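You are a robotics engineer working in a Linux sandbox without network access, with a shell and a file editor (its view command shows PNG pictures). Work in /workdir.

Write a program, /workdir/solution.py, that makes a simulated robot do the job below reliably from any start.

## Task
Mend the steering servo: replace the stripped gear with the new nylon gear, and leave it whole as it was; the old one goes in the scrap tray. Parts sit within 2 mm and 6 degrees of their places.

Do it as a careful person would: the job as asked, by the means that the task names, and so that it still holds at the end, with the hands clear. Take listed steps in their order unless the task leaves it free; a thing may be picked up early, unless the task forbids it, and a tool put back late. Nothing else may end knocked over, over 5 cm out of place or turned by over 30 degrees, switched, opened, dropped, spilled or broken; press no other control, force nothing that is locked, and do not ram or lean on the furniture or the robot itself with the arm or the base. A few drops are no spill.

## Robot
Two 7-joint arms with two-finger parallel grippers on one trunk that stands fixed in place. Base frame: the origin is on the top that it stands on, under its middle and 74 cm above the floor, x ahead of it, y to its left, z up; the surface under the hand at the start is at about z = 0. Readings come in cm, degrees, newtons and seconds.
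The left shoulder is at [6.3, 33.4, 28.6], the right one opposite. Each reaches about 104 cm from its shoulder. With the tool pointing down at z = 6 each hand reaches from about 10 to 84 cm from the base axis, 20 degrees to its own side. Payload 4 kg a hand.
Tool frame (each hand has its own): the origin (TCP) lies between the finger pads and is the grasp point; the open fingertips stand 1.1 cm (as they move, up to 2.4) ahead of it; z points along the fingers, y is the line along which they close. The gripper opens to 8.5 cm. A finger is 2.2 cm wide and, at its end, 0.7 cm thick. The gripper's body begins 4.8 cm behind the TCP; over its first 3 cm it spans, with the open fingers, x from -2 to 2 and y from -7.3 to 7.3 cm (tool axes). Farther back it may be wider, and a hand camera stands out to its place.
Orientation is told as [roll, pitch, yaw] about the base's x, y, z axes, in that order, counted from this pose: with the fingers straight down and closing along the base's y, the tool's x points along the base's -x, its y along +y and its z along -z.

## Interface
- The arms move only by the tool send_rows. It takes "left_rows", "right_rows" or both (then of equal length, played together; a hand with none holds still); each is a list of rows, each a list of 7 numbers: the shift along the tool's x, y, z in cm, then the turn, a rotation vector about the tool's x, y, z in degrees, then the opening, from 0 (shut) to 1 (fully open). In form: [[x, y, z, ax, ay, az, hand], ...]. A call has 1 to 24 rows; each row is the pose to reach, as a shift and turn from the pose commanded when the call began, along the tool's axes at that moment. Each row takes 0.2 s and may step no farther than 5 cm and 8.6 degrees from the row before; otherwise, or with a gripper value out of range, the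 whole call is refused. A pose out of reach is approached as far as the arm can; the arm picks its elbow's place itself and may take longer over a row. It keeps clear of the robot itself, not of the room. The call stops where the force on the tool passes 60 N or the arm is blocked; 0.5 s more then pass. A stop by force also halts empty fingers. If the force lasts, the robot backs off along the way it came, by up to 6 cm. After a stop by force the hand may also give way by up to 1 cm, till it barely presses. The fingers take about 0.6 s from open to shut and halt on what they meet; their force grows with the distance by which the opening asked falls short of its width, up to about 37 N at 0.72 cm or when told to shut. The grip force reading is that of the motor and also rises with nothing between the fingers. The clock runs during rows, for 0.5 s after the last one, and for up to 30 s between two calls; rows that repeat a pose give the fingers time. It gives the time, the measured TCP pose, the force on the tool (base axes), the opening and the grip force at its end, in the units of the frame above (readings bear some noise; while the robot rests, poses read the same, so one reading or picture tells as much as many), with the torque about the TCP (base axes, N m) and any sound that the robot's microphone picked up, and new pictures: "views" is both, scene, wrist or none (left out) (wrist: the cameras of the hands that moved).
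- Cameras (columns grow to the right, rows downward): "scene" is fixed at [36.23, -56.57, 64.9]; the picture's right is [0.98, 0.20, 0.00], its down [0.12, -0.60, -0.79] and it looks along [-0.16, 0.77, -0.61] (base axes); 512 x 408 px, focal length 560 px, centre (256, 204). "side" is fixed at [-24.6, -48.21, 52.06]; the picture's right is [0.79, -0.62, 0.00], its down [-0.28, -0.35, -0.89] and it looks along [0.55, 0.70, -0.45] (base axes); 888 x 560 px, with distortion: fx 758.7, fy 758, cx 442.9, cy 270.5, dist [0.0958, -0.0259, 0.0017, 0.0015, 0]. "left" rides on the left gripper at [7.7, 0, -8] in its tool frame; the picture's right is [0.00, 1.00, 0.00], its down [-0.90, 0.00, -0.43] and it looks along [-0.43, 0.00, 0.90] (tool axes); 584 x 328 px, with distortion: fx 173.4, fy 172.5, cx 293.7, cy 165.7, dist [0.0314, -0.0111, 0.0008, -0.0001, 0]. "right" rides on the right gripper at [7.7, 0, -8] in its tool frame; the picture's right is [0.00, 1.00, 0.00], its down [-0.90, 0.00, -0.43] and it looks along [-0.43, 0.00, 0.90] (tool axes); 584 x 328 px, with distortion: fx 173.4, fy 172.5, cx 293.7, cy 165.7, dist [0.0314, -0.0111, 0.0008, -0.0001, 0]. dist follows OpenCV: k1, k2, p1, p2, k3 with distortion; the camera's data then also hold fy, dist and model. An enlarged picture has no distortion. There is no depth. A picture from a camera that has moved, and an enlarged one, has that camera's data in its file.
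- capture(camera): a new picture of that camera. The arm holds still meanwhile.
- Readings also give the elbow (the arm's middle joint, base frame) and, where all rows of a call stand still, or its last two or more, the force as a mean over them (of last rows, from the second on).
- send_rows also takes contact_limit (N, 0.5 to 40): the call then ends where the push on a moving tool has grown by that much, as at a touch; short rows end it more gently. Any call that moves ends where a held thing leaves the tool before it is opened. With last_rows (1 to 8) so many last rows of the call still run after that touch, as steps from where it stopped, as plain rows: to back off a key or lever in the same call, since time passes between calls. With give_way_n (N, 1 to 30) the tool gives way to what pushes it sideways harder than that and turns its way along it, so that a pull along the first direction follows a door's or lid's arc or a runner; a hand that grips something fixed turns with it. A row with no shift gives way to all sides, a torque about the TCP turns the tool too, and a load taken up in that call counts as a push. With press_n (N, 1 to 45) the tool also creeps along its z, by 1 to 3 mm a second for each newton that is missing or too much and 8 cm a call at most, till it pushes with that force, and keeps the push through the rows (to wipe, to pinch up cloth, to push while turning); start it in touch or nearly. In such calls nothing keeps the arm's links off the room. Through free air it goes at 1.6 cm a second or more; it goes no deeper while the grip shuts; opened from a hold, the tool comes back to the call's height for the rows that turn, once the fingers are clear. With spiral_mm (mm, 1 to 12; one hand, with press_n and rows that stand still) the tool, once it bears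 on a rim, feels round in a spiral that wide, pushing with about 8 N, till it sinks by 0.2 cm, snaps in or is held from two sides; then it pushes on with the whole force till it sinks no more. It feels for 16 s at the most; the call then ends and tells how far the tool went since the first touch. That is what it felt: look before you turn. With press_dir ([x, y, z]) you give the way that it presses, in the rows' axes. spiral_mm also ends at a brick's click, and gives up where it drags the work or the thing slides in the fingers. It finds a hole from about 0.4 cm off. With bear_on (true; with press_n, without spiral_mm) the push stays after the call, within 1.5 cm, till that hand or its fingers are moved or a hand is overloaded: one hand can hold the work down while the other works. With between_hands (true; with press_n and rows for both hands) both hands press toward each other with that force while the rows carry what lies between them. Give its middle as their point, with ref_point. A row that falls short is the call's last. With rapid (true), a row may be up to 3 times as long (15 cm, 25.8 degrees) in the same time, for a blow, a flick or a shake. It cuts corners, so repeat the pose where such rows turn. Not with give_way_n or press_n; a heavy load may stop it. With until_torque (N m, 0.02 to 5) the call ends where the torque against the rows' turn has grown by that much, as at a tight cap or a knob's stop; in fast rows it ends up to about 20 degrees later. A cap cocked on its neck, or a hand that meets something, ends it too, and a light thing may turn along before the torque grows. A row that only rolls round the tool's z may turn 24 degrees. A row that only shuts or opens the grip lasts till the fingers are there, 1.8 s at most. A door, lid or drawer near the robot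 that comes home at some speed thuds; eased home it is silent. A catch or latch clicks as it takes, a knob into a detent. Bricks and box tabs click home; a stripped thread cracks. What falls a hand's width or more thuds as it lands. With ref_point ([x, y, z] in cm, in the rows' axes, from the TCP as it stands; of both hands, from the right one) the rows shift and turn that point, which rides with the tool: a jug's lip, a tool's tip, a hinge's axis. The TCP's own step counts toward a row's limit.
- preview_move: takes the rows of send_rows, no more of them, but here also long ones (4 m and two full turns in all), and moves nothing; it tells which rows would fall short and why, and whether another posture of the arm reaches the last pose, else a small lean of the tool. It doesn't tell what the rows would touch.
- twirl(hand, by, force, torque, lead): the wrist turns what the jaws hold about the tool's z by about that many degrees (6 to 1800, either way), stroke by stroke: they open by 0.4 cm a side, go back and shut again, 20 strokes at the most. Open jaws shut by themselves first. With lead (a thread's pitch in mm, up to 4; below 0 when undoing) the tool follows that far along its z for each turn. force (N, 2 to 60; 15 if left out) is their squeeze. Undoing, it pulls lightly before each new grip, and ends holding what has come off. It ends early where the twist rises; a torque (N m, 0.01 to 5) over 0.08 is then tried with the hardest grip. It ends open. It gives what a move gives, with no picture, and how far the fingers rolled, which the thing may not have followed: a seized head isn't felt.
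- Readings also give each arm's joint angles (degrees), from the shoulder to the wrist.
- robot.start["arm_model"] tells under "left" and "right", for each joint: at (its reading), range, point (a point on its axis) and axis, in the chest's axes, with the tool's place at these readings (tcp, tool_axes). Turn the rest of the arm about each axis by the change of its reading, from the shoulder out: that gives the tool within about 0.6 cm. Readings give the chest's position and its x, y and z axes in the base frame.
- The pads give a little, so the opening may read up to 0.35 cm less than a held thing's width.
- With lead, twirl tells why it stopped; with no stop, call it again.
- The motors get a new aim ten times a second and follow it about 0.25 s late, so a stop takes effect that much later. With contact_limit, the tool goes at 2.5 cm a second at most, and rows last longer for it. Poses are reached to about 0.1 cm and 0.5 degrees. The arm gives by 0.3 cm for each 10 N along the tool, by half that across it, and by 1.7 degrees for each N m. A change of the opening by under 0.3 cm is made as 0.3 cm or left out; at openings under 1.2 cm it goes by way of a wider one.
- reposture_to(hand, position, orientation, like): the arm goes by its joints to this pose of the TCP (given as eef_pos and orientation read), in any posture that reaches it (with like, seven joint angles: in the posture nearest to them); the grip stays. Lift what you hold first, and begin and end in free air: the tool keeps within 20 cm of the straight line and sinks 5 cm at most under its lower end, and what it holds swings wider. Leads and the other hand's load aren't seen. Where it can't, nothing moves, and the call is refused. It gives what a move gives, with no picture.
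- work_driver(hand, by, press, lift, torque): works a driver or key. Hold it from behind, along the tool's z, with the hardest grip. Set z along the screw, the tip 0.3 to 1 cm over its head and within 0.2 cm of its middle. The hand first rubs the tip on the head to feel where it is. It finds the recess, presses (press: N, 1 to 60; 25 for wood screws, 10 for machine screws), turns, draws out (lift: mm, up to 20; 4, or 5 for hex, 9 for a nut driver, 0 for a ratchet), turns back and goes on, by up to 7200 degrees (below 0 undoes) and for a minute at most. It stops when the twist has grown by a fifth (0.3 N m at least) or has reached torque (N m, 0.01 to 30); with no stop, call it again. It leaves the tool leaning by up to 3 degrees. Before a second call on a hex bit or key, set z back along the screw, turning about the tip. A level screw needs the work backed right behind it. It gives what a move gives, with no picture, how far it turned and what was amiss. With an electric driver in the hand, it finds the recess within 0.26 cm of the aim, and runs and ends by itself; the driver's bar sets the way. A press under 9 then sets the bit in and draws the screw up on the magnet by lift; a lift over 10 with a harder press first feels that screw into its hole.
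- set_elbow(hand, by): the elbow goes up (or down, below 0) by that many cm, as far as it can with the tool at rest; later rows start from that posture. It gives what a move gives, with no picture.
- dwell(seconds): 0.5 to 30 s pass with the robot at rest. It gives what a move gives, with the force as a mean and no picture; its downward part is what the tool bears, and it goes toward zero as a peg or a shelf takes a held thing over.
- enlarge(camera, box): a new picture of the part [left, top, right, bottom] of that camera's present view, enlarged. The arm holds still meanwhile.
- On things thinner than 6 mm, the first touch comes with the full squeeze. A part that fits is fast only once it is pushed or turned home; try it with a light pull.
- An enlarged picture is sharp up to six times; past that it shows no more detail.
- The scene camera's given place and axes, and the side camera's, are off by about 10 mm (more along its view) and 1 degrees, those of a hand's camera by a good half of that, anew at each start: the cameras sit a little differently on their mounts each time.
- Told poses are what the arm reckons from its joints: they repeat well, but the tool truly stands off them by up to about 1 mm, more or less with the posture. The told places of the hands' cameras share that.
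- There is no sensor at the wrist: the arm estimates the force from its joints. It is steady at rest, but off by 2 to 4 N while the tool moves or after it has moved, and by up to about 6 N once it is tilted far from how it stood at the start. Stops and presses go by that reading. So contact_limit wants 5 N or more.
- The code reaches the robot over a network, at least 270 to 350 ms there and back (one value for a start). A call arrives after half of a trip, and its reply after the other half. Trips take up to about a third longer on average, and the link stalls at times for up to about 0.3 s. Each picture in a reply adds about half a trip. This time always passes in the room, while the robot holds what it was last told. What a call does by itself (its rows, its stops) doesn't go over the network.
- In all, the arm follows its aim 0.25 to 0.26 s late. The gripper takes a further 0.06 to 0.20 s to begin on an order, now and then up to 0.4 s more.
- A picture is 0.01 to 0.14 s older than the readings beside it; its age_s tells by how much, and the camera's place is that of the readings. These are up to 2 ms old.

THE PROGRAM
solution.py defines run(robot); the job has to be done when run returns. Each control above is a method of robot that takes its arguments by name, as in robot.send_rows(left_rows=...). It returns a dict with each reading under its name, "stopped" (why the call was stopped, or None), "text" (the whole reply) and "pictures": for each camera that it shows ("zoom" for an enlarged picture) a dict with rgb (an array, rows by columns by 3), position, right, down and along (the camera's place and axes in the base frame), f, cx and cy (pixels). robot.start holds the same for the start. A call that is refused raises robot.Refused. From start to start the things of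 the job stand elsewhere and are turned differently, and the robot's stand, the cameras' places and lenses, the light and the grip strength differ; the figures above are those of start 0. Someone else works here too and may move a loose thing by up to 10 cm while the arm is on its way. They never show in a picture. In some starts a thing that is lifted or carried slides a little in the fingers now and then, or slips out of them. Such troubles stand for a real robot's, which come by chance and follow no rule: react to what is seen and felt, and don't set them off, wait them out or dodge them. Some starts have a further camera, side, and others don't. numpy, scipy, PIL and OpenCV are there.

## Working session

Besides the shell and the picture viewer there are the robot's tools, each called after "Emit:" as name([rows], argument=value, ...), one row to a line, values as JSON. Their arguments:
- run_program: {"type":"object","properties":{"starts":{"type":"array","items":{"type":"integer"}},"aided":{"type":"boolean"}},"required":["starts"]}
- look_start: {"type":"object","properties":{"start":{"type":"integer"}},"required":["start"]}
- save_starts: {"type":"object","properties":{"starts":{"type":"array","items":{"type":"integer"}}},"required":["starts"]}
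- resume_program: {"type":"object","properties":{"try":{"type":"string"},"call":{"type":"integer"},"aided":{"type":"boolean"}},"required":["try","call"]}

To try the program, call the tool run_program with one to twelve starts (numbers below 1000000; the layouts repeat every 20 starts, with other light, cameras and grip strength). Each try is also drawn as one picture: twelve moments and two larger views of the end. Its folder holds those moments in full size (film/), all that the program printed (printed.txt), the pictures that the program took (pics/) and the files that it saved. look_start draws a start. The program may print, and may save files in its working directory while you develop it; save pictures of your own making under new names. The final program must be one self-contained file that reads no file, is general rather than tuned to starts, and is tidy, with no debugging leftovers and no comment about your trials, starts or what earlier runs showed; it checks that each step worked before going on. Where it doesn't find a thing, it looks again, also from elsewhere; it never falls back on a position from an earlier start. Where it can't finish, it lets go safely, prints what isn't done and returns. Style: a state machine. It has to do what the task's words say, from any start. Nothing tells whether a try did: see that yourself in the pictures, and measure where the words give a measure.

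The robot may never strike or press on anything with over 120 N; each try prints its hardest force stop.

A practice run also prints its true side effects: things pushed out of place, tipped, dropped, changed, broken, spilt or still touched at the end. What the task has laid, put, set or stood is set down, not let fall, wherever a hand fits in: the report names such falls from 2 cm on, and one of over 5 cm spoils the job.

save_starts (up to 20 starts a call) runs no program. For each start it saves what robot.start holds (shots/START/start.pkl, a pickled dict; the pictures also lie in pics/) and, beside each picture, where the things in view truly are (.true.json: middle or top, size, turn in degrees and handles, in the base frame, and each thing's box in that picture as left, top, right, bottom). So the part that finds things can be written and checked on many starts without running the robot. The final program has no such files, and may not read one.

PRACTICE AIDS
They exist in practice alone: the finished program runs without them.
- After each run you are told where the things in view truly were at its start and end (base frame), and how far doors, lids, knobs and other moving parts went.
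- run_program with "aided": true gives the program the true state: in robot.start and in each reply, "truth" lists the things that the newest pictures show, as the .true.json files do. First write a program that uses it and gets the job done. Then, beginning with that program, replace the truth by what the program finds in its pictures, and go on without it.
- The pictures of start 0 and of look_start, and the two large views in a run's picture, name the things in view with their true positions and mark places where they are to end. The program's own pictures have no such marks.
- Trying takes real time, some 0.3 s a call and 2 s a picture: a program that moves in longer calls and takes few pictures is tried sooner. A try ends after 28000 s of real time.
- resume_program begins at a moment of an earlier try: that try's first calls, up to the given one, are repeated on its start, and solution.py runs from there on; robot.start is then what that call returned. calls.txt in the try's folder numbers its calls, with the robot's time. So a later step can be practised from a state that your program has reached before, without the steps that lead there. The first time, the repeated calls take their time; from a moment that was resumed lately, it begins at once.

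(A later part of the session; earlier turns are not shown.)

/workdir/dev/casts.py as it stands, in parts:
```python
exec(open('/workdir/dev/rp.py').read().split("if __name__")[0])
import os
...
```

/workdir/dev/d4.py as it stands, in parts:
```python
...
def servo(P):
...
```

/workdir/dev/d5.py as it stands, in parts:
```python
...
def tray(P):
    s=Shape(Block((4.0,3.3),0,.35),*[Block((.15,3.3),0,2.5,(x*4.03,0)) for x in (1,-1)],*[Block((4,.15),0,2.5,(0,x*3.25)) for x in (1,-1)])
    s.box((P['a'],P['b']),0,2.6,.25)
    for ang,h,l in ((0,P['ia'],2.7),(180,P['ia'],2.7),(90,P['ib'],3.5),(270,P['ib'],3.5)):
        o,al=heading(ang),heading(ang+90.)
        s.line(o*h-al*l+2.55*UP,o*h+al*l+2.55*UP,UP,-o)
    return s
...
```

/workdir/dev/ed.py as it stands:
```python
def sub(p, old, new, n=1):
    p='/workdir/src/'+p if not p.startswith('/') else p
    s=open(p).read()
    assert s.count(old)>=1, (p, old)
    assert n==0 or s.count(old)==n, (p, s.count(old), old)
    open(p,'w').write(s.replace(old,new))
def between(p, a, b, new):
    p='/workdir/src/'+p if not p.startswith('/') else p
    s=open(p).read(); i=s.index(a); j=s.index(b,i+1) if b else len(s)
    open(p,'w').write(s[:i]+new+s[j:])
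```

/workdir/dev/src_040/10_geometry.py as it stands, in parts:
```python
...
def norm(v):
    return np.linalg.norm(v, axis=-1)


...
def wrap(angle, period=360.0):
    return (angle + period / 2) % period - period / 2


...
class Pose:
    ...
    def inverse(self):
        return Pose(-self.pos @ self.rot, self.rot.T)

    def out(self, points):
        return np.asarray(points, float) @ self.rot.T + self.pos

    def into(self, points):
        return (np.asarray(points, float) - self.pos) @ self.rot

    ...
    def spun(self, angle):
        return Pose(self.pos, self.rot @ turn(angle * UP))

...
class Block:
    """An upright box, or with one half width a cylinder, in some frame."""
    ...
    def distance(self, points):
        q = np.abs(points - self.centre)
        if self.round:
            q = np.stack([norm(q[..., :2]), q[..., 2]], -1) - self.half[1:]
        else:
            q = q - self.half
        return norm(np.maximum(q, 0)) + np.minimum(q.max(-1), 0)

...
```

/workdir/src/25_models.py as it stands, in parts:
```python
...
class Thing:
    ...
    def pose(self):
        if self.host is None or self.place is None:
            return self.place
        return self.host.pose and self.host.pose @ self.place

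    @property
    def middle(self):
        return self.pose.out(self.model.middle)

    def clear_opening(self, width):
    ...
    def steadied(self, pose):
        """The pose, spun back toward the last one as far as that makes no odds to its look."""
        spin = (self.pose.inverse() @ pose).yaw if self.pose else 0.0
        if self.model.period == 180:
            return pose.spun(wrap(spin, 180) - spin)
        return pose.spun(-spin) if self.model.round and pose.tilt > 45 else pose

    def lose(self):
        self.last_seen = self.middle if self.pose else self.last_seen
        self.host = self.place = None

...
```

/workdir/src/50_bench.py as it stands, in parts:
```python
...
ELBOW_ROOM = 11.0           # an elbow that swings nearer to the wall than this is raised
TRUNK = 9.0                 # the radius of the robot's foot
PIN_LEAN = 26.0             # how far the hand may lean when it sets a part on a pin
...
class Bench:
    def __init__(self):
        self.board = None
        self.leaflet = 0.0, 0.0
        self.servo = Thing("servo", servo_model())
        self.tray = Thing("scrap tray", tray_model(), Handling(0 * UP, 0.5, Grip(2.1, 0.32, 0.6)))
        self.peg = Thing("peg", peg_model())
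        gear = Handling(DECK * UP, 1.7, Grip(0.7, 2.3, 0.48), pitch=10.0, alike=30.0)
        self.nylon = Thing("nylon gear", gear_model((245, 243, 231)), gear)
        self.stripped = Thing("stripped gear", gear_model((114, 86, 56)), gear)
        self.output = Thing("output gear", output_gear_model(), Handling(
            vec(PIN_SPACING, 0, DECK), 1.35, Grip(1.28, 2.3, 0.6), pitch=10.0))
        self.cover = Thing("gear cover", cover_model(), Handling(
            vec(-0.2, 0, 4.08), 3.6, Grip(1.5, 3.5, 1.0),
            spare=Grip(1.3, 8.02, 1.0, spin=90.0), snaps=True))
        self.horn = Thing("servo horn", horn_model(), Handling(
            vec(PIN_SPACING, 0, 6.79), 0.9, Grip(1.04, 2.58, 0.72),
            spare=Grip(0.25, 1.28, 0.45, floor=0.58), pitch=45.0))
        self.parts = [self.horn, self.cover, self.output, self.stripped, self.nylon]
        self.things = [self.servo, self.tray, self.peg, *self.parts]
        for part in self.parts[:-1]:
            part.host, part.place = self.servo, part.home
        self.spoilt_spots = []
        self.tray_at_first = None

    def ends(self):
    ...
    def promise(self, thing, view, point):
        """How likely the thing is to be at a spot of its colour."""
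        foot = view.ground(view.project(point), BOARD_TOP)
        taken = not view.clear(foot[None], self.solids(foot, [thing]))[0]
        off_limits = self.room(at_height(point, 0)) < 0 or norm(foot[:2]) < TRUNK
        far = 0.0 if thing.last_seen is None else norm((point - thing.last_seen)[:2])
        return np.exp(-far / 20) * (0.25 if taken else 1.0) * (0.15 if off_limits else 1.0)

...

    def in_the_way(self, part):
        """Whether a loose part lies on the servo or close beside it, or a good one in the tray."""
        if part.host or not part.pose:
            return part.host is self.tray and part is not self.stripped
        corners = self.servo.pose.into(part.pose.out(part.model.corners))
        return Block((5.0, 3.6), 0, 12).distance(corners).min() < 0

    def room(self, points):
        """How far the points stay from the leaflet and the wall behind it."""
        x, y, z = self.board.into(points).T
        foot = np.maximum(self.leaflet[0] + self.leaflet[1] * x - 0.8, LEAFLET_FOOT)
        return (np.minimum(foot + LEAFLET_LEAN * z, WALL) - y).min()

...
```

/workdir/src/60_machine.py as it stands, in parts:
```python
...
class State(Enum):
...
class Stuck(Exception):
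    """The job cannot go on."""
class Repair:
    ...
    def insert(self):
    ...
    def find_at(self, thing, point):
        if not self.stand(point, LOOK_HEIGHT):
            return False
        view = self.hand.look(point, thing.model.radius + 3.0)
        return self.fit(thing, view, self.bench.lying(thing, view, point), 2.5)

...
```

```bash
cd /workdir && sed -n 1,300p src/60_machine.py
```

```text
# ---------------------------------------------------------------------------
# The job
# ---------------------------------------------------------------------------

CAMERAS = "right", "left", "scene", "side"
LOOK_HEIGHT = 20.0
OVERVIEW_HEIGHT = 28.0
REST_HEIGHT = 45.0
SEATED = 0.28               # a part that stops less than this short of its seat is in it
MOST_TAPS = 8
SNAP_FORCES = (26, 32, 38)
HEAVY = 5.5                 # more load than this is no loose part
MOST_SPOTS = 8              # tried for a part that has to be set down at the end
MOST_SETBACKS = 25
MOST_STATES = 320

# Where the hand stands to look for a thing: x and y in the board's frame, and the wrist's twist.
OUTLOOKS = (4, -3, None), (14, -6, 70), (-10, -4, -70), (18, -8, -70), (0, -8, 70), (-18, -6, 0)


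class State(Enum):
    SURVEY = auto()         # find the board, and move the other hand out of the way
    CHOOSE = auto()         # decide what comes next
    SEARCH = auto()         # find a thing whose place is not known
    CALIBRATE = auto()      # learn how the camera sits on the working hand
    PLAN = auto()           # choose the grasp and the place to go
    SWAP = auto()           # let the other hand take over the work
    APPROACH = auto()       # go over the part and measure it
    GRASP = auto()          # take it and draw it free
    CARRY = auto()          # bring it over its place and measure that
    ALIGN = auto()          # hold it just over its place and measure it again
    LAY = auto()            # lower it till it lies on the board or in the tray
    INSERT = auto()         # or lower it onto its pin, again and again where it is caught
    FEEL = auto()           # feel for its seat under a light push
    VERIFY = auto()         # see that it is seated, before it is let go
    SNAP = auto()           # press the cover till it snaps home
    STRAIGHTEN = auto()     # turn the tray back, if it has crept round
    RELEASE = auto()        # let go, and see that it is where it should be
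    INSPECT = auto()        # look over the finished work
    RECOVER = auto()        # get clear after a setback
    ABANDON = auto()        # set down what is in the hand
    WITHDRAW = auto()       # take the hand away
    REPORT = auto()
    DONE = auto()


AFTER_SETBACK = {State.SURVEY: State.WITHDRAW, State.RECOVER: State.CHOOSE,
                 State.ABANDON: State.WITHDRAW, State.WITHDRAW: State.REPORT}


class Stuck(Exception):
    """The job cannot go on."""


class Repair:
    def __init__(self, robot):
        self.robot = robot
        self.bench = Bench()
        self.hand, self.other = Hand(robot, "right"), Hand(robot, "left")
        self.part = self.host = self.way = None     # what goes where (no host: the board), and how
        self.handled = set()
        self.swaps = 0                              # since a part was last moved

    def run(self):
        state, setbacks, count = State.SURVEY, 0, 0
        while state is not State.DONE:
            count += 1
            try:
                if state is State.CHOOSE and (setbacks > MOST_SETBACKS or count > MOST_STATES):
                    raise Stuck("too many attempts")
                state = getattr(self, state.name.lower())()
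            except (Setback, self.robot.Refused) as setback:
                print(f"{state.name}: {setback}")
                setbacks += 1
                state = AFTER_SETBACK.get(state, State.RECOVER)
            except Stuck as reason:
                print(f"{state.name}: {reason}")
                state = State.ABANDON

    # -- the states

    def survey(self):
        pictures = self.robot.start["pictures"]
        views = [View(pictures[name]) for name in CAMERAS if name in pictures]
        self.bench.board = next(filter(None, map(find_board, views)), None)
        for azimuth in (50, 30, 70):
            if not self.bench.board:
                point = at_height(self.hand.shoulder + 42 * heading(azimuth), REST_HEIGHT)
                self.hand.travel(Pose.of(point, azimuth - 120))
                self.bench.board = find_board(self.hand.look())
        if not self.bench.board:
            raise Stuck("the repair board is nowhere to be seen")
        self.rest(self.other)
        return State.CHOOSE

    def choose(self):
        if self.bench.servo.pose and not self.hand.calibrated:
            return State.CALIBRATE
        if self.bench.lost():
            return State.SEARCH
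        if not self.holding():
            self.part, self.host = self.bench.next_step()
        return State.PLAN if self.part else State.INSPECT

    def search(self):
        bench, thing = self.bench, self.bench.lost()[0]
        if thing.last_seen is not None and self.find_at(thing, thing.last_seen):
            return State.CHOOSE
        model, tried = bench.appearance(thing), []
        for count, (x, y, twist) in enumerate(OUTLOOKS):
            if count == len(OUTLOOKS) // 2:     # it may lie where another is believed to be
                bench.doubt(bench.board.pos, np.inf)
                tried.clear()
            self.stand(bench.board.out((x, y, 0)), OVERVIEW_HEIGHT, twist)
            view = self.hand.look()
            bench.board = find_board(view) or bench.board
            self.hand.cast = view.cast = colour_cast(view, bench.board)
            bench.leaflet = max(bench.leaflet, find_leaflet(view, bench.board))
            places = []
            for strength, point in spots(view, bench.board, model, BOARD_TOP + 0.6 * model.height):
                tries = sum(norm(point - other) < 2.5 for other in tried)
                places.append((-strength * bench.promise(thing, view, point) / (1 + tries), point))
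            for _, point in cheapest(places)[:3]:
                if self.find_at(thing, bench.in_sight(thing, view, point)):
                    return State.CHOOSE
                tried.append(point)
        raise Stuck(f"the {thing.name} is nowhere to be seen")

    def calibrate(self):
        bench, hand, servo = self.bench, self.hand, self.bench.servo
        model, cover = bench.appearance(servo), bench.solids(servo.middle, [servo, *bench.seated()])
        views, sightings, misfit = [], [], 0.0
        first = np.copysign(110, hand.roll)
        for count, twist in enumerate(np.linspace(first, -first, 5)):
            self.stand(servo.pose.pos, TRAVEL_HEIGHT + 6 * (count % 2), twist)
            views.append(hand.look(servo.middle, model.radius + 2))
            for view in views:
                view.pose = view.told @ hand.mount
            sightings = [sight(model, view, servo.pose, cover) for view in views]
            sightings = list(filter(None, sightings))
            if sightings:
                hand.mount, pose, misfit = solve_mount(sightings)
                servo.put(pose)
        if len(sightings) < 4 or misfit > 0.15:
            hand.mount = Pose()
            servo.lose()
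            raise Setback(f"the views of the {hand.side} camera do not agree")
        hand.calibrated = True
        return State.CHOOSE

    def plan(self):
        bench, held = self.bench, self.holding()
        hosts = [self.host]
        if held and self.part is bench.output:
            hosts.append(bench.peg)
        if held or self.swaps or self.host is bench.peg or bench.tipped(self.part):
            hosts.append(None)
        for host in dict.fromkeys(hosts):
            hands = [self.hand] if host is self.host else [self.hand, self.other]
            self.way = bench.plan(self.hand, self.part, host, hands)
            if self.way:
                self.host = host
                return State.CARRY if held else State.APPROACH
        if held or self.swaps > 2:
            raise Stuck(f"there is no way to move the {self.part.name}")
        return State.SWAP

    def swap(self):
        self.rest(self.hand)
        self.hand, self.other = self.other, self.hand
        self.hand.barred = []
        self.swaps += 1
        if self.swaps == 2 and not self.bench.has_pin(self.part.host):
            self.part.lose()
        return State.CHOOSE

    def approach(self):
        hand, part = self.hand, self.part
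        planned = part.pose
        self.go(self.grasp_pose(), TRAVEL_HEIGHT)
        hand.jaws(part.clear_opening(self.way.width))
        self.measure_with_host(part)
        if not differ(part.pose, planned) and self.grasp_pose().pos[2] < TRAVEL_HEIGHT - 7:
            hand.move(self.grasp_pose().shifted(4 * UP))
            self.measure(part)
        return State.CHOOSE if differ(part.pose, planned) else State.GRASP

    def grasp(self):
        hand, part = self.hand, self.part
        goal, width = self.grasp_pose(), self.way.width
        if not self.gets_down_to(goal):
            hand.barred.append(goal)
            self.bench.doubt(goal.pos, 6.0)
            raise Setback(f"the fingers met something on their way to the {part.name}")
        hand.jaws(width - SQUEEZE)
        self.handled.add(part)
        if abs(hand.opening - width) > 0.25:
            part.lose()
            raise Setback(f"the fingers did not close on the {part.name}")
        if part is self.bench.tray:
            return State.STRAIGHTEN
        pose, host = part.pose, part.host
        part.put(pose, hand)
        if host and part.handling.snaps and not self.comes_free():
            part.put(pose, host)
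            raise Setback(f"the {part.name} does not come free")
        hand.rise(goal.pos[2] + part.handling.entry + 0.4, 0.25)
        hand.rise(TRAVEL_HEIGHT, 1.5)
        return State.CARRY

    def carry(self):
        planned = self.berth_pose()
        self.bring_near()
        if self.host:
            self.measure(self.host)
        self.measure(self.part)
        if not self.host and not self.spot_is_free():
            raise Setback("the spot on the board is not free")
        moved = differ(self.berth_pose(), planned, 1.5, 8.0)
        slid = differ(self.part.place.inverse(), self.way.grasp, 0.5, 5.0)
        return State.CHOOSE if moved or slid else State.ALIGN

    def align(self):
        hand, part, bench = self.hand, self.part, self.bench
        entries = {bench.servo: part.handling.entry, bench.peg: PEG_ENTRY}
        hover = (entries.get(self.host, 2.4) + 0.6 - self.way.lift) * UP
        planned = self.set_pose()
        hand.move(planned.shifted(hover), 1.5)
        self.keep_hold()
        self.measure(part)
        if differ(self.set_pose(), planned):
            raise Setback(f"the {part.name} slid in the fingers")
        hand.move(self.set_pose().shifted(hover), 0.3)
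        hand.sounds = ""
        return State.INSERT if self.host in entries else State.LAY

    def lay(self):
        hand, lift = self.hand, self.way.lift
        rocks = bool(self.host) and self.host.pose.tilt > 3
        touched = hand.sink(self.gap() - 0.4, 0.2)
        if not touched and not rocks:
            touched = hand.sink(0.4 if lift else 2.4, 0.12)
        self.keep_hold()
        if not (touched or rocks or lift) or self.gap() > 0.8:
            raise Setback(f"the {self.part.name} did not come to rest in its place")
        return State.RELEASE

    def insert(self):
        hand, goal, misses = self.hand, self.set_pose(), []
        for _ in range(MOST_TAPS):
            if misses:
                hand.move(goal.shifted(likeliest_offset(misses) + (self.gap() + 0.45) * UP), 0.15)
            hand.sink(self.gap() + (0.0 if self.way.lift else 0.6), 0.12)
            self.keep_hold()
            if self.gap() < SEATED:
                return State.VERIFY
            misses.append(at_height(hand.pose.pos - goal.pos, 0))
        return State.FEEL

    def feel(self):
        hand = self.hand
        hand.press(8)
        for _ in range(2):
            if self.gap() > SEATED - 0.1:
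                hand.press(10, spiral_mm=3)
                hand.press(8, at_height(self.set_pose().pos - hand.pose.pos, 0))
        hand.ease_off()
        self.keep_hold()
        return State.VERIFY

    def verify(self):
        part = self.part
        if "snap" in self.hand.sounds:
            return State.RELEASE
        if self.gap() > SEATED:
            raise Setback(f"the {part.name} stopped {self.gap():.1f} cm short of its seat")
        self.measure(part)
        if differ(part.pose, self.berth_pose().shifted(self.way.lift * UP), angle=10.0):
            raise Setback(f"the {part.name} came down beside its seat")
        snaps = part.handling.snaps and self.host is self.bench.servo
        return State.SNAP if snaps else State.RELEASE

    def snap(self):
        for force in SNAP_FORCES:
            if "snap" not in self.hand.sounds:
                self.hand.press(force)
        self.hand.ease_off()
        if "snap" not in self.hand.sounds and self.comes_free():
            raise Setback(f"the {self.part.name} did not snap home")
        return State.RELEASE

    def straighten(self):
        hand, tray = self.hand, self.bench.tray
        goal = hand.aim.swung(self.bench.tray_turn() * tray.pose.axis, tray.pose.pos)
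        hand.rise(hand.aim.pos[2] + tray.handling.entry, 0.2)
        hand.move(goal.shifted(tray.handling.entry * UP), 0.2)
        hand.move(goal.shifted(0.2 * UP), 0.2)
        return State.RELEASE
```

```bash
cd /workdir && sed -n 300,560p src/60_machine.py; cat dev/debug.py; cat dev/drop.py
```

```text
        return State.RELEASE

    def release(self):
        hand, part = self.hand, self.part
        part.put(self.berth_pose(), self.host)
        hand.jaws(part.clear_opening(self.way.width))
        hand.rise(hand.aim.pos[2] + 2.5, 0.6)
        hand.rise(TRAVEL_HEIGHT)
        self.measure_with_host(part)
        if self.host and part.host is not self.host:
            raise Setback(f"the {part.name} is not where it should be")
        self.swaps, hand.barred = 0, []
        return State.CHOOSE

    def inspect(self):
        bench = self.bench
        self.hand.jaws(FULL_OPENING)
        for things in ((bench.tray, bench.stripped), (bench.servo, bench.cover, bench.horn)):
            self.stand(things[0].pose.pos, TRAVEL_HEIGHT + 2)
            for thing in things:
                self.measure(thing)
        return State.CHOOSE if bench.next_step()[0] else State.WITHDRAW

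    def recover(self):
        hand = self.hand
        if not self.holding():
            hand.jaws(max(hand.asked, hand.opening + JAW_PLAY * (hand.opening > hand.asked + 0.3)))
        hand.aim = hand.pose
        hand.rise(TRAVEL_HEIGHT, 0.5)
        return State.CHOOSE

    def abandon(self):
        hand = self.hand
        for _ in range(MOST_SPOTS if self.holding() else 0):
            self.host, self.way = None, self.bench.plan(hand, self.part, None, [hand])
            if not self.way:
                break
            self.bring_near()
            if self.spot_is_free():
                self.go(self.set_pose(), hand.aim.pos[2])
                break
        return State.WITHDRAW

    def withdraw(self):
        hand = self.hand
        if self.holding():
            hand.sink(hand.aim.pos[2], 0.2)
            self.part.lose()
            hand.jaws(hand.opening + JAW_PLAY)
        hand.rise(TRAVEL_HEIGHT, 1.0)
        hand.rise(OVERVIEW_HEIGHT)
        return State.REPORT

    def report(self):
        undone = [f"the {part.name} is not in the {host.name}" for part, host in self.bench.ends()
                  if part.host is not host]
        print("Not done: " + "; ".join(undone) if undone else "The servo is mended.")
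        return State.DONE

    # -- moving

    def grasp_pose(self):
        return self.part.pose @ self.way.grasp

    def berth_pose(self):
        return self.host.pose.upright @ self.way.berth if self.host else self.way.berth

    def set_pose(self):
        return self.berth_pose().shifted(self.way.lift * UP) @ self.part.place.inverse()

    def gap(self):
        """How far the part in the hand is above its place."""
        return self.hand.pose.pos[2] - self.set_pose().pos[2]

    def go(self, pose, height):
        """Brings the hand over the pose, to that height."""
        self.spare_elbow()
        try:
            self.hand.travel(Pose(at_height(pose.pos, height), pose.rot))
        except Shortfall:
            self.hand.barred.append(pose)
            raise
        self.spare_elbow()

    def spare_elbow(self):
        if self.bench.board.into(self.hand.read("elbow"))[1] > WALL - ELBOW_ROOM:
            self.hand.raise_elbow()

    def gets_down_to(self, goal):
        """Lowers the open fingers to the goal; says whether nothing was in their way."""
        try:
            self.hand.move(goal.shifted(2.5 * UP), 1.0)
        except Shortfall:
            return False
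        return not self.hand.sink(2.5, 0.3) or self.hand.pose.pos[2] < goal.pos[2] + 0.15

    def bring_near(self):
        """Carries the part to where the camera sees its place past it."""
        radius = self.part.model.radius
        self.keep_hold()
        hanging = radius if max(self.part.pose.tilt, self.berth_pose().tilt) > 45 else 0.0
        self.go(self.set_pose() @ Pose((radius - 1.2, 0, 0)), TRAVEL_HEIGHT + hanging)
        self.keep_hold()

    def stand(self, point, height, twist=None):
        """Brings the hand over the point, or as near as it can get, for a look."""
        hand, options = self.hand, []
        twist = np.clip(hand.roll, -170, 170) if twist is None else twist
        points = hand_points(FULL_OPENING)
        for offset in (vec(0, 0, 0), *(7 * heading(np.arange(0, 360, 60)))):
            place = at_height(point + offset, height)
            for roll in (twist, *range(-120, 121, 30)):
                pose = Pose.of(place, bearing(place - hand.shoulder) + roll - 180)
                cost = hand.strain(pose) + self.bench.crowding(pose.out(points), [self.part])
                options.append((cost + norm(offset) / 4 + abs(roll - twist) / 60, pose))
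        for _, pose in cheapest(options):
            if hand.reaches(pose, hand.aim.pos[2]):
                self.go(pose, height)
                return True
        return False

    def rest(self, hand):
        """Lifts the hand and swings it away from the board, clear of the wall."""
        board, options = self.bench.board, []
        hand.rise(LOOK_HEIGHT)
        twist, points = np.clip(hand.roll, -120, 120), hand_points(FULL_OPENING)
        for azimuth in range(-75, 76, 15):
            place = at_height(hand.shoulder + 25 * heading(azimuth), REST_HEIGHT)
            pose = Pose.of(place, azimuth + twist - 180)
            room = [self.bench.room(step.out(points)) for step in hand.route(pose, 5.0, 20.0)]
            if min(room) > min(room[0], 4.0) - 1.0 and room[-1] > 3.0:
                options.append((-Block(BOARD_HALF, 0, 100).distance(board.into(place)), pose))
        for _, pose in cheapest(options):
            if hand.reaches(pose, REST_HEIGHT):
                return hand.move(pose)

    def holding(self):
        """Whether the part is in the hand; one that has left it is lost."""
        hand, part = self.hand, self.part
        if part and part.host is hand and hand.opening < hand.asked + SQUEEZE - 0.4:
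            part.lose()
        return bool(part) and part.host is hand

    def keep_hold(self):
        if not self.holding():
            raise Setback(f"the {self.part.name} left the fingers")

    def comes_free(self):
        """Pulls at the part; one that is fast to the servo is lowered again."""
        hand, start = self.hand, self.hand.aim
        hand.sounds = ""
        hand.rise(start.pos[2] + 1.25, 0.25)
        if "pop" in hand.sounds or hand.load < HEAVY:
            return True
        hand.move(start, 0.25)
        return False

    # -- looking

    def fit(self, thing, view, guesses, radius):
        """Fits the thing to the view and notes its place; says whether it was there."""
        bench = self.bench
        model = bench.appearance(thing)
        inside = bench.seated() if thing is bench.servo else []
        cover = bench.solids(guesses[0].pos, [thing, *inside])
        flat = thing in (bench.servo, bench.peg) and self.hand.calibrated
        view = view.yellow_outline() if thing is bench.tray else view
        find = best_fit if thing.host is self.hand else locate
        fit = find(model, view, guesses, radius, FLAT if flat else FREE, cover)
        if thing is bench.tray and fit.pose:
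            guess = bench.propped(view, fit.pose.out(model.height * UP), fit.pose.yaw)
            propped = locate(model, view, [guess], 0.6, PROPPED, cover)
            close = propped.pose and propped.pose.angle_to(fit.pose) < 8
            fit = propped if close and propped.share > 0.7 * fit.share else fit
        if fit.share < SURE_FIT or fit.pinning < PINNED * (1 if thing.pose else 2):
            return False
        pose = thing.steadied(fit.pose)
        if thing in bench.parts:
            return self.note_part(thing, view, pose, cover)
        bench.settle(thing, pose)
        return True

    def note_part(self, part, view, pose, cover):
        """Notes a part's place, sharpened by what it lies on; says whether it was that part."""
        bench, model = self.bench, part.model
        if bench.mistaken(part, view, pose, cover):
            return False
        if part.host is self.hand:
            part.put(pose, self.hand)
            return True
        level = bench.level(part, pose)
        if level is not None:
            middle = pose.out(part.handling.grip.height * UP)
            upright = view.slid(pose.swung(-pose.lean, middle), middle, level)
            pose = refine(model.detail, view, upright, FLAT, FINE_STAGES, cover).pose
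        elif pose.tilt > TIPPED:
            middle = pose.out(model.middle)
            hover = min(model.bottom(pose) - vec(*bench.supports(middle)), key=abs)
            pose = view.slid(pose, middle, pose.pos[2] - hover) if abs(hover) < 0.45 else pose
        bench.settle(part, pose)
        if part.host is bench.servo and part not in self.handled and model.round:
            part.home = Pose.of(part.handling.seat, part.place.yaw)
            bench.nylon.home = bench.stripped.home
        return True

    def measure(self, thing):
        """Looks closely at a thing, where it is believed to be."""
        pose, middle = thing.pose, thing.middle
        view = self.hand.look(middle, thing.model.radius + 1.0)
        if thing is not self.bench.tray and self.fit(thing, view, [pose], 0.6):
            return
        if thing.host is self.hand:
            axes, grip = self.hand.pose.rot, pose.out(thing.handling.grip.height * UP)
            guesses = [pose.swung(axes @ vec(roll, pitch, 0), grip)
                       for roll in range(-24, 25, 8) for pitch in range(-40, 41, 8)]
            if not self.fit(thing, view, guesses, 1.5) and self.bench.has_pin(self.host):
                self.host = None
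                raise Setback(f"the {thing.name} cannot be made out in the fingers")
        elif not self.fit(thing, view, self.bench.lying(thing, view, middle), 2.0):
            thing.lose()
            raise Setback(f"the {thing.name} is not where it was")

    def measure_with_host(self, part):
        """Measures a part, after what it sits in; the peg cannot be seen under its gear."""
        if part.host and part.host is not self.bench.peg:
            self.measure(part.host)
        self.measure(part)

    def find_at(self, thing, point):
        if not self.stand(point, LOOK_HEIGHT):
            return False
        view = self.hand.look(point, thing.model.radius + 3.0)
        return self.fit(thing, view, self.bench.lying(thing, view, point), 2.5)

    def spot_is_free(self):
        """Looks whether the board is bare where the part is to be set down."""
        bench, step = self.bench, 0.2
        spot, half = self.part.model.footprint(self.berth_pose())
        view = self.hand.look(spot.pos, self.part.model.radius + 2.0)
        points = spot.out(grid(*(np.arange(-h, h, step) for h in half + 0.5), 0.0))
        shown = view.shows(points, bench.solids(spot.pos))
        taken = np.uint8(shown & ~bluish(view.colours(points)))
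        if cv2.erode(taken, np.ones((3, 3)), borderValue=0).sum() * step ** 2 < 0.6:
            return True
        bench.spoilt_spots.append(spot.pos)
        return False


def likeliest_offset(misses):
    """Where a seat is most likely to be, given the offsets at which a part has missed it."""
    steps = np.linspace(-0.3, 0.3, 41)
    offsets = grid(steps, steps, 0.0).reshape(-1, 3)
    odds = np.exp(-0.5 * (norm(offsets) / 0.09) ** 2)
    for miss in misses:
        odds *= 1 - 0.8 * np.exp(-0.5 * (norm(offsets - miss) / 0.05) ** 2)
    return offsets[odds.argmax()]


def run(robot):
    Repair(robot).run()


# ---- development hooks (not part of the final program)
import time as _time, pickle as _pickle
np.set_printoptions(precision=2, suppress=True, linewidth=200)
_N = [0]; _EY = [-99]; _J = [None]; _WATCH = ('repair board', 'scrap tray')
def _p(pose): return 'None' if pose is None else '%s yaw %.1f tilt %.1f' % (pose.pos, pose.yaw, pose.tilt)
def _draw(model, pose, view, cover, text):
    im = view.rgb.copy()
    if pose is not None:
        p, d = model.detail.seen(pose, view, cover); idx = list(map(tuple, p)); m = Match(model.detail, pose, view, 0.04, 0.015, cover)
        ok = set(map(tuple, m.points[np.abs(m.errors(pose)) < 1.2])) if len(m.points) else set()
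        if len(p):
            px, n = view.normals(pose.out(p), d @ pose.rot.T)
            for q, nn, i in zip(px, n, idx):
                t = vec(nn[1], -nn[0]) * 1.2
                cv2.line(im, tuple(((q - t) * 16).astype(int)), tuple(((q + t) * 16).astype(int)), (0, 255, 0) if i in ok else (255, 0, 255), 1, cv2.LINE_AA, 4)
    cv2.putText(im, text, (4, 320), 0, 0.5, (255, 255, 0), 1)
    return im
_locate = locate; _best = best_fit; _IN = [0]
def best_fit(*a): return _best(*a) if _IN[0] else locate(*a, _f=_best)
def locate(model, view, guesses, radius, slack, cover=(), _f=_locate):
    t = _time.process_time(); _IN[0] = 1; fit = _f(model, view, guesses, radius, slack, cover); _IN[0] = 0; share, pose = fit.share, fit.pose; _N[0] += 1
    print('      L%03d n=%d share %.2f %s (%.1fs)' % (_N[0], len(guesses), share, _p(pose), _time.process_time() - t))
    cv2.imwrite('L%03d.jpg' % _N[0], _draw(model, pose, view, cover, '%.2f' % share)[..., ::-1])
    pl = lambda p: (p.pos, p.rot)
    bl = lambda c: [(pl(f), [(b.round, b.half, b.centre) for b in bs]) for f, bs in c]
    b = _J[0].bench
    _pickle.dump(dict(rgb=cv2.imencode('.png', view.rgb)[1], f=view.f, centre=view.centre, pose=pl(view.pose), told=pl(view.told), vcover=bl(view.cover), guesses=[pl(g) for g in guesses], radius=radius, slack=slack, cover=bl(cover), share=share, result=pose and pl(pose),
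                      name=next((t.name for t in b.things if t.model is model), 'servo'), seated=[p.name for p in b.seated()], held=_J[0].part.name if _J[0].part and _J[0].part.host is _J[0].hand else None), open('L%03d.pkl' % _N[0], 'wb'))
    return fit
_solve = solve_mount
def solve_mount(s):
    r = _solve(s); print('      mount', r[0].pos, turn_vector(r[0].rot), _p(r[1]), 'misfit %.3f' % r[2]); return r
_send = Hand.send
def _dsend(self, poses, **o):
    r = _send(self, poses, **o); t = self.reading['text']
    extra = [l for l in t.split('\n') if not l.startswith(('t:', 'left_', 'right_', 'chest')) and 'joints allow' not in l and 'stops so far' not in l]
    F = self.read('contact_force')
    b = _J[0].bench.board
    if b:
        e = self.read('elbow'); y = b.into(e)[1]; w = self.pose.out(WRIST_HEIGHT * UP)
        if y > _EY[0] + 0.5 or y > 24: _EY[0] = max(y, _EY[0]); print('      elbow', self.side, e, 'y %.1f' % y, 'shoulder y %.1f' % b.into(self.shoulder)[1], 'wrist', w, 'span %.0f' % norm(w - self.shoulder), 'tilt %.0f' % self.pose.tilt)
    if extra or o or norm(F) > 5 or not r:
        print('      send', o or '', 'at', self.pose.pos, 'err', self.pose.pos - poses[-1].pos, 'F', F, 'w', self.opening, extra or '')
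    return r
Hand.send = _dsend
_raise = Hand.raise_elbow
def _draise(self):
    b = _J[0].bench.board; e = self.read('elbow'); p = self.pose; t = self.reading['t']; _raise(self)
    print('      RAISE', e, 'y %.1f' % b.into(e)[1], '->', self.read('elbow'), 'y %.1f' % b.into(self.read('elbow'))[1], 'tool', self.pose.pos - p.pos, '%.2f' % p.angle_to(self.pose), 'dt %.1f' % (self.reading['t'] - t), [l for l in self.reading['text'].split('\n') if not l.startswith(('t:', 'left_', 'right_', 'chest'))])
Hand.raise_elbow = _draise
_reaches = Hand.reaches
def _dreach(self, goal, h):
    n = len(self.barred); r = _reaches(self, goal, h)
    if len(self.barred) > n: print('      unreachable', _p(goal))
    return r
Hand.reaches = _dreach
def _wrap_state(name):
    f = getattr(Repair, name)
    def g(self):
        _J[0] = self; t = _time.process_time()
        if name != 'choose': print('%6.1f %s %s %s -> %s' % (self.hand.reading['t'], name.upper(), self.hand.side, self.bench.lost()[0].name if name == 'search' else self.part and self.part.name, self.host and self.host.name))
        if 'truth' in self.robot.start and name in ('recover', 'abandon', 'report'):
            print('      TRUE', *['%s %s %s %s;' % (x['name'], x['centre'], x.get('yaw'), x.get('tilt')) for x in self.robot.capture(camera='scene')['truth'] if 'centre' in x and x['name'] not in _WATCH])
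        r = f(self)
        if 'truth' in self.robot.start and name == 'release' and self.part.name == 'nylon gear' and self.host:
            print('NYLON', *['%s %s' % (x['centre'], x.get('tilt')) for x in self.robot.capture(camera='right')['truth'] if x['name'] == 'nylon gear'])
        if name == 'search': print('      leaflet', vec(*self.bench.leaflet))
        if name == 'survey': print('      board', _p(self.bench.board), 'rest', _p(self.other.pose))
        if name == 'plan' and self.way: print('      grasp', _p(self.grasp_pose()), 'berth', _p(self.berth_pose()), 'goal', _p(self.berth_pose() @ self.way.grasp), 'lift', self.way.lift, '(%.1fs)' % (_time.process_time() - t))
        return r
    setattr(Repair, name, g)
for _s in State:
    if _s is not State.DONE: _wrap_state(_s.name.lower())
_fit = Repair.fit
def _dfit(self, thing, view, guesses, radius):
    r = _fit(self, thing, view, guesses, radius)
    if r and thing.host: print('         %s in %s: %s' % (thing.name, getattr(thing.host, 'name', 'hand'), _p(thing.place)), thing.place.lean if thing.host is self.hand else '')
    return r
Repair.fit = _dfit
_LOG = open('log.txt', 'w'); _stdprint = print
def print(*a):
    _stdprint(*a, file=_LOG, flush=True)
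    if not str(a[0]).startswith(' ') and not str(a[0])[0].isdigit(): _stdprint(*a)


# ---- development: let one part fall on its way, to practise the recovery
_CASES = [('servo horn', None), ('output gear', 'peg'), ('nylon gear', 'servo'), ('gear cover', None), ('output gear', 'servo'), ('stripped gear', 'scrap tray'), ('servo horn', 'servo'), ('gear cover', 'servo')]
_DROPPED = []
_carry = Repair.carry
def _dcarry(self):
    rng = np.random.default_rng(int(self.robot.start['pictures']['scene']['rgb'].sum()))
    case = _CASES[rng.integers(len(_CASES))] if _ONLY is None else _CASES[_ONLY[rng.integers(len(_ONLY))]]
    if not _DROPPED and case == (self.part.name, self.host and self.host.name):
        _DROPPED.append(1); hand = self.hand
        goal = self.set_pose(); R = hand.route(Pose(at_height(goal.pos, TRAVEL_HEIGHT), goal.rot), 3.0)
        k = max(1, int(len(R) * rng.uniform(0.15, 0.85))); rows = hand.rows(R[:k + 2][:20])
        for r in rows[hand.side + '_rows'][k - 1:]: r[6] += 1.8 / 8.5
        hand.reading = self.robot.send_rows(**rows); hand.aim = R[:k + 2][:20][-1]
        hand.send([hand.aim] * 3)
        print('DROP', case)
    return _carry(self)
Repair.carry = _dcarry
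_ONLY = None
```

```bash
cd /workdir && cp -r src dev/src_043 && cat dev/ed.py && grep -n "last_seen" src/*.py && python - <<'PY'
import sys
sys.path.insert(0,'/workdir/dev')
from ed import *
sub('25_models.py', '''    def middle(self):
        return self.pose.out(self.model.middle)
''', '''    def middle(self):
        return (self.pose or self.last_seen).out(self.model.middle)
''')
sub('25_models.py', '''        spin = (self.pose.inverse() @ pose).yaw if self.pose else 0.0
        if self.model.period == 180:
            return pose.spun(wrap(spin, 180) - spin)
        return pose.spun(-spin) if self.model.round and pose.tilt > 45 else pose
''', '''        spin = ((self.pose or self.last_seen or pose).inverse() @ pose).yaw
        if self.model.round and pose.tilt > 45 or not self.model.period:
            return pose.spun(-spin)
        return pose.spun(wrap(spin, self.model.period) - spin)
''')
sub('25_models.py', "self.last_seen = self.middle if self.pose else self.last_seen", "self.last_seen = self.pose or self.last_seen")
sub('50_bench.py', "far = 0.0 if thing.last_seen is None else norm((point - thing.last_seen)[:2])", "far = norm((point - thing.middle)[:2]) if thing.last_seen else 0.0")
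sub('60_machine.py', "if thing.last_seen is not None and self.find_at(thing, thing.last_seen):", "if thing.last_seen and self.find_at(thing, thing.middle):")
PY
dev/show.sh runs/043_start101 2>/dev/null | tail -60
```

```text
def sub(p, old, new, n=1):
    p='/workdir/src/'+p if not p.startswith('/') else p
    s=open(p).read()
    assert s.count(old)>=1, (p, old)
    assert n==0 or s.count(old)==n, (p, s.count(old), old)
    open(p,'w').write(s.replace(old,new))
def between(p, a, b, new):
    p='/workdir/src/'+p if not p.startswith('/') else p
    s=open(p).read(); i=s.index(a); j=s.index(b,i+1) if b else len(s)
    open(p,'w').write(s[:i]+new+s[j:])
src/25_models.py:186:        self.host = self.place = self.last_seen = None
src/25_models.py:210:        self.last_seen = self.middle if self.pose else self.last_seen
src/50_bench.py:144:        far = 0.0 if thing.last_seen is None else norm((point - thing.last_seen)[:2])
src/60_machine.py:109:        if thing.last_seen is not None and self.find_at(thing, thing.last_seen):
```

```bash
cd /workdir && cat dev/show.sh; ls runs/043_start101 | head -20; tail -70 runs/043_start101/log.txt | cut -c1-220
```

```text
#!/bin/bash
# show.sh RUN [from] [to]: compact log
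f=/workdir/runs/$1/log.txt; [ -f $f ] || f=/workdir/runs/$1/printed.txt
sed -e 's/"stopped in row \([0-9]*\) (\(.*\) hand): the force on the tool changed.*got"/touch r\1/' -e "s/{'contact_limit': \(.*\)} at/cl\1 at/" -e 's/ ([0-9.]*s)$//' -e 's/^   */ /' $f | awk -v a=${2:-0} -v b=${3:-99999} '{ if ($2 ~ /^[A-Z]+$/ && $1+0==$1) t=$1; if (t>=a && t<=b) print }' | cut -c1-220
L001.jpg
L001.pkl
L002.jpg
L002.pkl
L003.jpg
L003.pkl
L004.jpg
L004.pkl
L005.jpg
L005.pkl
L006.jpg
L006.pkl
L007.jpg
L007.pkl
L008.jpg
L008.pkl
L009.jpg
L009.pkl
L010.jpg
L010.pkl
      L044 n=1 share 0.67 [7.23 8.02 4.86] yaw -126.2 tilt 0.3 (0.2s)
         stripped gear in hand: [-0.3   0.09 -2.65] yaw 13.3 tilt 0.8 [ 0.82  0.08 -0.  ]
 228.7 LAY right stripped gear -> scrap tray
      send {'contact_limit': 6.0} at [7.02 7.87 4.89] err [ 0.04  0.01 -0.06] F [-1.2 -1.1  0.8] w 2.29 
      send {'contact_limit': 6.0} at [7.02 7.91 4.14] err [0.04 0.05 1.59] F [ 2.  -0.1  0.9] w 2.29 ["stopped in row 10 (right hand): the force on the tool changed by as much as was asked; the commanded pose now lies on
 235.0 RELEASE right stripped gear -> scrap tray
      L045 n=60 share 0.89 [7.24 7.97 1.13] yaw 125.4 tilt 3.2 (0.4s)
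      L046 n=1 share 0.78 [7.22 8.03 1.16] yaw 125.4 tilt 1.1 (0.1s)
      L047 n=1 share 0.70 [7.3  8.01 1.45] yaw -126.2 tilt 0.3 (2.3s)
         stripped gear in scrap tray: [-0.07  0.09 -0.06] yaw 108.4 tilt 1.0 
 240.1 PLAN right nylon gear -> servo
      grasp [20.27  1.65  3.71] yaw -157.4 tilt 0.0 berth [35.25 23.65  5.5 ] yaw 0.2 tilt 0.0 goal [34.86 23.53  8.11] yaw -163.5 tilt 0.0 lift 0.0 (1.2s)
 240.1 APPROACH right nylon gear -> servo
      L048 n=1 share 0.90 [20.62  1.77  1.09] yaw 6.2 tilt 0.1 (1.5s)
      L049 n=1 share 0.92 [20.63  1.8   1.08] yaw 6.2 tilt 0.1 (1.5s)
 252.2 GRASP right nylon gear -> servo
      send {'contact_limit': 6.0} at [20.29  1.68  3.69] err [ 0.02  0.04 -0.  ] F [1.3 0.3 1.9] w 3.43 
DROP ('nylon gear', 'servo')
 268.6 CARRY right nylon gear -> servo
CARRY: the nylon gear left the fingers
 268.6 RECOVER right nylon gear -> servo
      TRUE steering servo [35.1, 23.8, 4.2] -164.0 0; brass gear [36.8, 24.2, 6.0] -164.0 0; nylon gear [24.7, 7.8, 1.9] -70.0 140; output gear [20.5, 13.6, 2.1] 65.0 115; gear cover [26.2, 11.7, 2.4] -160.0 0; blue serv
 268.6 SEARCH right nylon gear -> servo
      L050 n=132 share 0.34 [21.33 14.06  3.35] yaw -44.3 tilt 119.2 (3.2s)
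      L051 n=62 share 0.68 [24.36  7.34  2.46] yaw 133.1 tilt 140.1 (3.3s)
      L052 n=1 share 0.45 [24.03  7.11  2.73] yaw 133.2 tilt 140.2 (3.3s)
      L053 n=1 share 0.67 [24.35  7.34  2.43] yaw 133.0 tilt 140.1 (0.2s)
      leaflet [13.99 -0.09]
 289.8 PLAN right nylon gear -> servo
 289.8 SWAP right nylon gear -> servo
      elbow right [  8.1 -39.7  70.1] y 23.4 shoulder y 18.0 wrist [13.01 -9.21 76.03] span 54 tilt 0
   3.1 CALIBRATE left nylon gear -> servo
      L054 n=3 share 0.57 [35.12 24.04  0.6 ] yaw -162.3 tilt 1.3 (0.2s)
      mount [ 0.    0.16 -0.33] [-1.01 -0.77 -0.37] [34.81 23.64  1.1 ] yaw -162.3 tilt 0.0 misfit 0.000
      L055 n=3 share 0.56 [34.82 23.68  1.15] yaw -162.2 tilt 0.4 (0.2s)
      L056 n=3 share 0.62 [34.35 23.88  0.38] yaw -163.0 tilt 1.9 (0.2s)
      mount [ 0.35 -0.1  -0.74] [-0.75 -0.84 -0.44] [35.11 24.06  1.1 ] yaw -162.8 tilt 0.0 misfit 0.032
      L057 n=3 share 0.63 [35.03 23.96  0.96] yaw -162.5 tilt 1.0 (0.2s)
      L058 n=3 share 0.62 [35.07 24.06  0.93] yaw -162.6 tilt 0.2 (0.2s)
      L059 n=3 share 0.61 [35.37 23.9   1.09] yaw -163.4 tilt 2.1 (0.2s)
      mount [ 0.06  0.28 -0.75] [-0.28  0.12  0.1 ] [35.11 23.82  1.1 ] yaw -162.9 tilt 0.0 misfit 0.018
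      L060 n=3 share 0.65 [35.08 23.88  1.27] yaw -163.1 tilt 0.5 (0.2s)
      L061 n=3 share 0.61 [35.11 23.8   1.03] yaw -162.7 tilt 1.3 (0.2s)
      L062 n=3 share 0.60 [35.18 23.85  1.21] yaw -163.6 tilt 1.2 (0.2s)
      L063 n=3 share 0.67 [35.18 23.92  1.  ] yaw -163.6 tilt 0.9 (0.2s)
      mount [-0.08  0.32 -0.73] [-0.16  0.5   0.2 ] [35.13 23.82  1.1 ] yaw -163.1 tilt 0.0 misfit 0.021
      L064 n=3 share 0.66 [35.1  23.88  1.25] yaw -163.0 tilt 0.1 (0.2s)
      L065 n=3 share 0.61 [35.15 23.75  0.97] yaw -162.7 tilt 1.8 (0.2s)
      L066 n=3 share 0.58 [35.17 23.84  1.17] yaw -163.5 tilt 1.0 (0.2s)
      L067 n=3 share 0.66 [35.13 23.89  0.98] yaw -163.5 tilt 0.5 (0.2s)
      L068 n=3 share 0.55 [35.05 23.75  1.37] yaw -163.1 tilt 0.3 (0.3s)
      mount [-0.09  0.32 -0.72] [-0.13  0.5   0.28] [35.13 23.82  1.1 ] yaw -163.2 tilt 0.0 misfit 0.026
 331.5 PLAN left nylon gear -> servo
 331.5 SWAP left nylon gear -> servo
 301.1 SEARCH right nylon gear -> servo
      RAISE [  8.1 -39.7  70.1] y 23.4 -> [  8.1  -39.61  70.12] y 23.4 tool [ 0.02  0.03 -0.02] 0.14 dt 40.9 ['right hand out of reach, approached as far as the arm can: row 1']
      L069 n=62 share 0.66 [24.39  7.38  2.46] yaw 113.2 tilt 140.1 (2.1s)
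      L070 n=1 share 0.45 [24.07  7.15  2.78] yaw 112.7 tilt 140.2 (2.2s)
      L071 n=1 share 0.66 [24.38  7.37  2.43] yaw 113.2 tilt 140.1 (0.2s)
      leaflet [13.99 -0.09]
 347.6 PLAN right nylon gear -> servo
 347.6 SWAP right nylon gear -> servo
 340.5 PLAN left nylon gear -> servo
PLAN: there is no way to move the nylon gear
 340.5 ABANDON left nylon gear -> servo
      TRUE steering servo [35.1, 23.8, 4.2] -164.0 0; brass gear [36.8, 24.2, 6.0] -164.0 0; nylon gear [24.7, 7.8, 1.9] -70.0 140; output gear [20.5, 13.6, 2.1] 65.0 115; gear cover [26.2, 11.7, 2.4] -160.0 0; blue serv
 340.5 WITHDRAW left nylon gear -> servo
 340.5 REPORT left nylon gear -> servo
      TRUE steering servo [35.1, 23.8, 4.2] -164.0 0; brass gear [36.8, 24.2, 6.0] -164.0 0; nylon gear [24.7, 7.8, 1.9] -70.0 140; output gear [20.5, 13.6, 2.1] 65.0 115; gear cover [26.2, 11.7, 2.4] -160.0 0; blue serv
Not done: the nylon gear is not in the servo; the output gear is not in the servo; the gear cover is not in the servo; the servo horn is not in the servo
```

```bash
cd /workdir && python - <<'PY'
import sys
sys.path.insert(0,'/workdir/dev')
from ed import *
sub('50_bench.py', '''        self.spoilt_spots = []
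''', '''        self.spoilt_spots = []
        self.cramped = set()        # parts for which neither hand has found a grasp
''')
between('50_bench.py', '    def in_the_way(self, part):', '    def room(self, points):', '''    def in_the_way(self, part):
        """Whether a loose part crowds the servo or a cramped part, or a good one is in the tray."""
        if part.host or not part.pose:
            return part.host is self.tray and part is not self.stripped
        corners = part.pose.out(part.model.corners)
        gaps = [norm(corners - other.middle).min() for other in self.cramped
                if other.pose and not other.host and part not in self.cramped]
        return (Block((5.0, 3.6), 0, 12).distance(self.servo.pose.into(corners)).min() < 0
                or min(gaps, default=np.inf) < FINGER_ROOM)

''')
sub('50_bench.py', '''TRUNK = 9.0 ''', '''FINGER_ROOM = 5.5           # so much is cleared round a part that cannot be grasped
TRUNK = 9.0 ''')
sub('60_machine.py', '''        if held or self.swaps > 2:
            raise Stuck(f"there is no way to move the {self.part.name}")
        return State.SWAP
''', '''        if not held and self.swaps < 3:
            return State.SWAP
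        if held or self.part in bench.cramped:
            raise Stuck(f"there is no way to move the {self.part.name}")
        bench.cramped.add(self.part)
        self.swaps = 0
        return State.CHOOSE
''')
PY
awk 'length>100' src/*.py; ./build.sh drop; grep -n "DROP\|slipped\|left the" runs/043_start101/log.txt | cut -c1-200
```

```text
2166 solution.py
87:CARRY: something slipped out of the right hand
133:DROP ('nylon gear', 'servo')
135:CARRY: the nylon gear left the fingers
```

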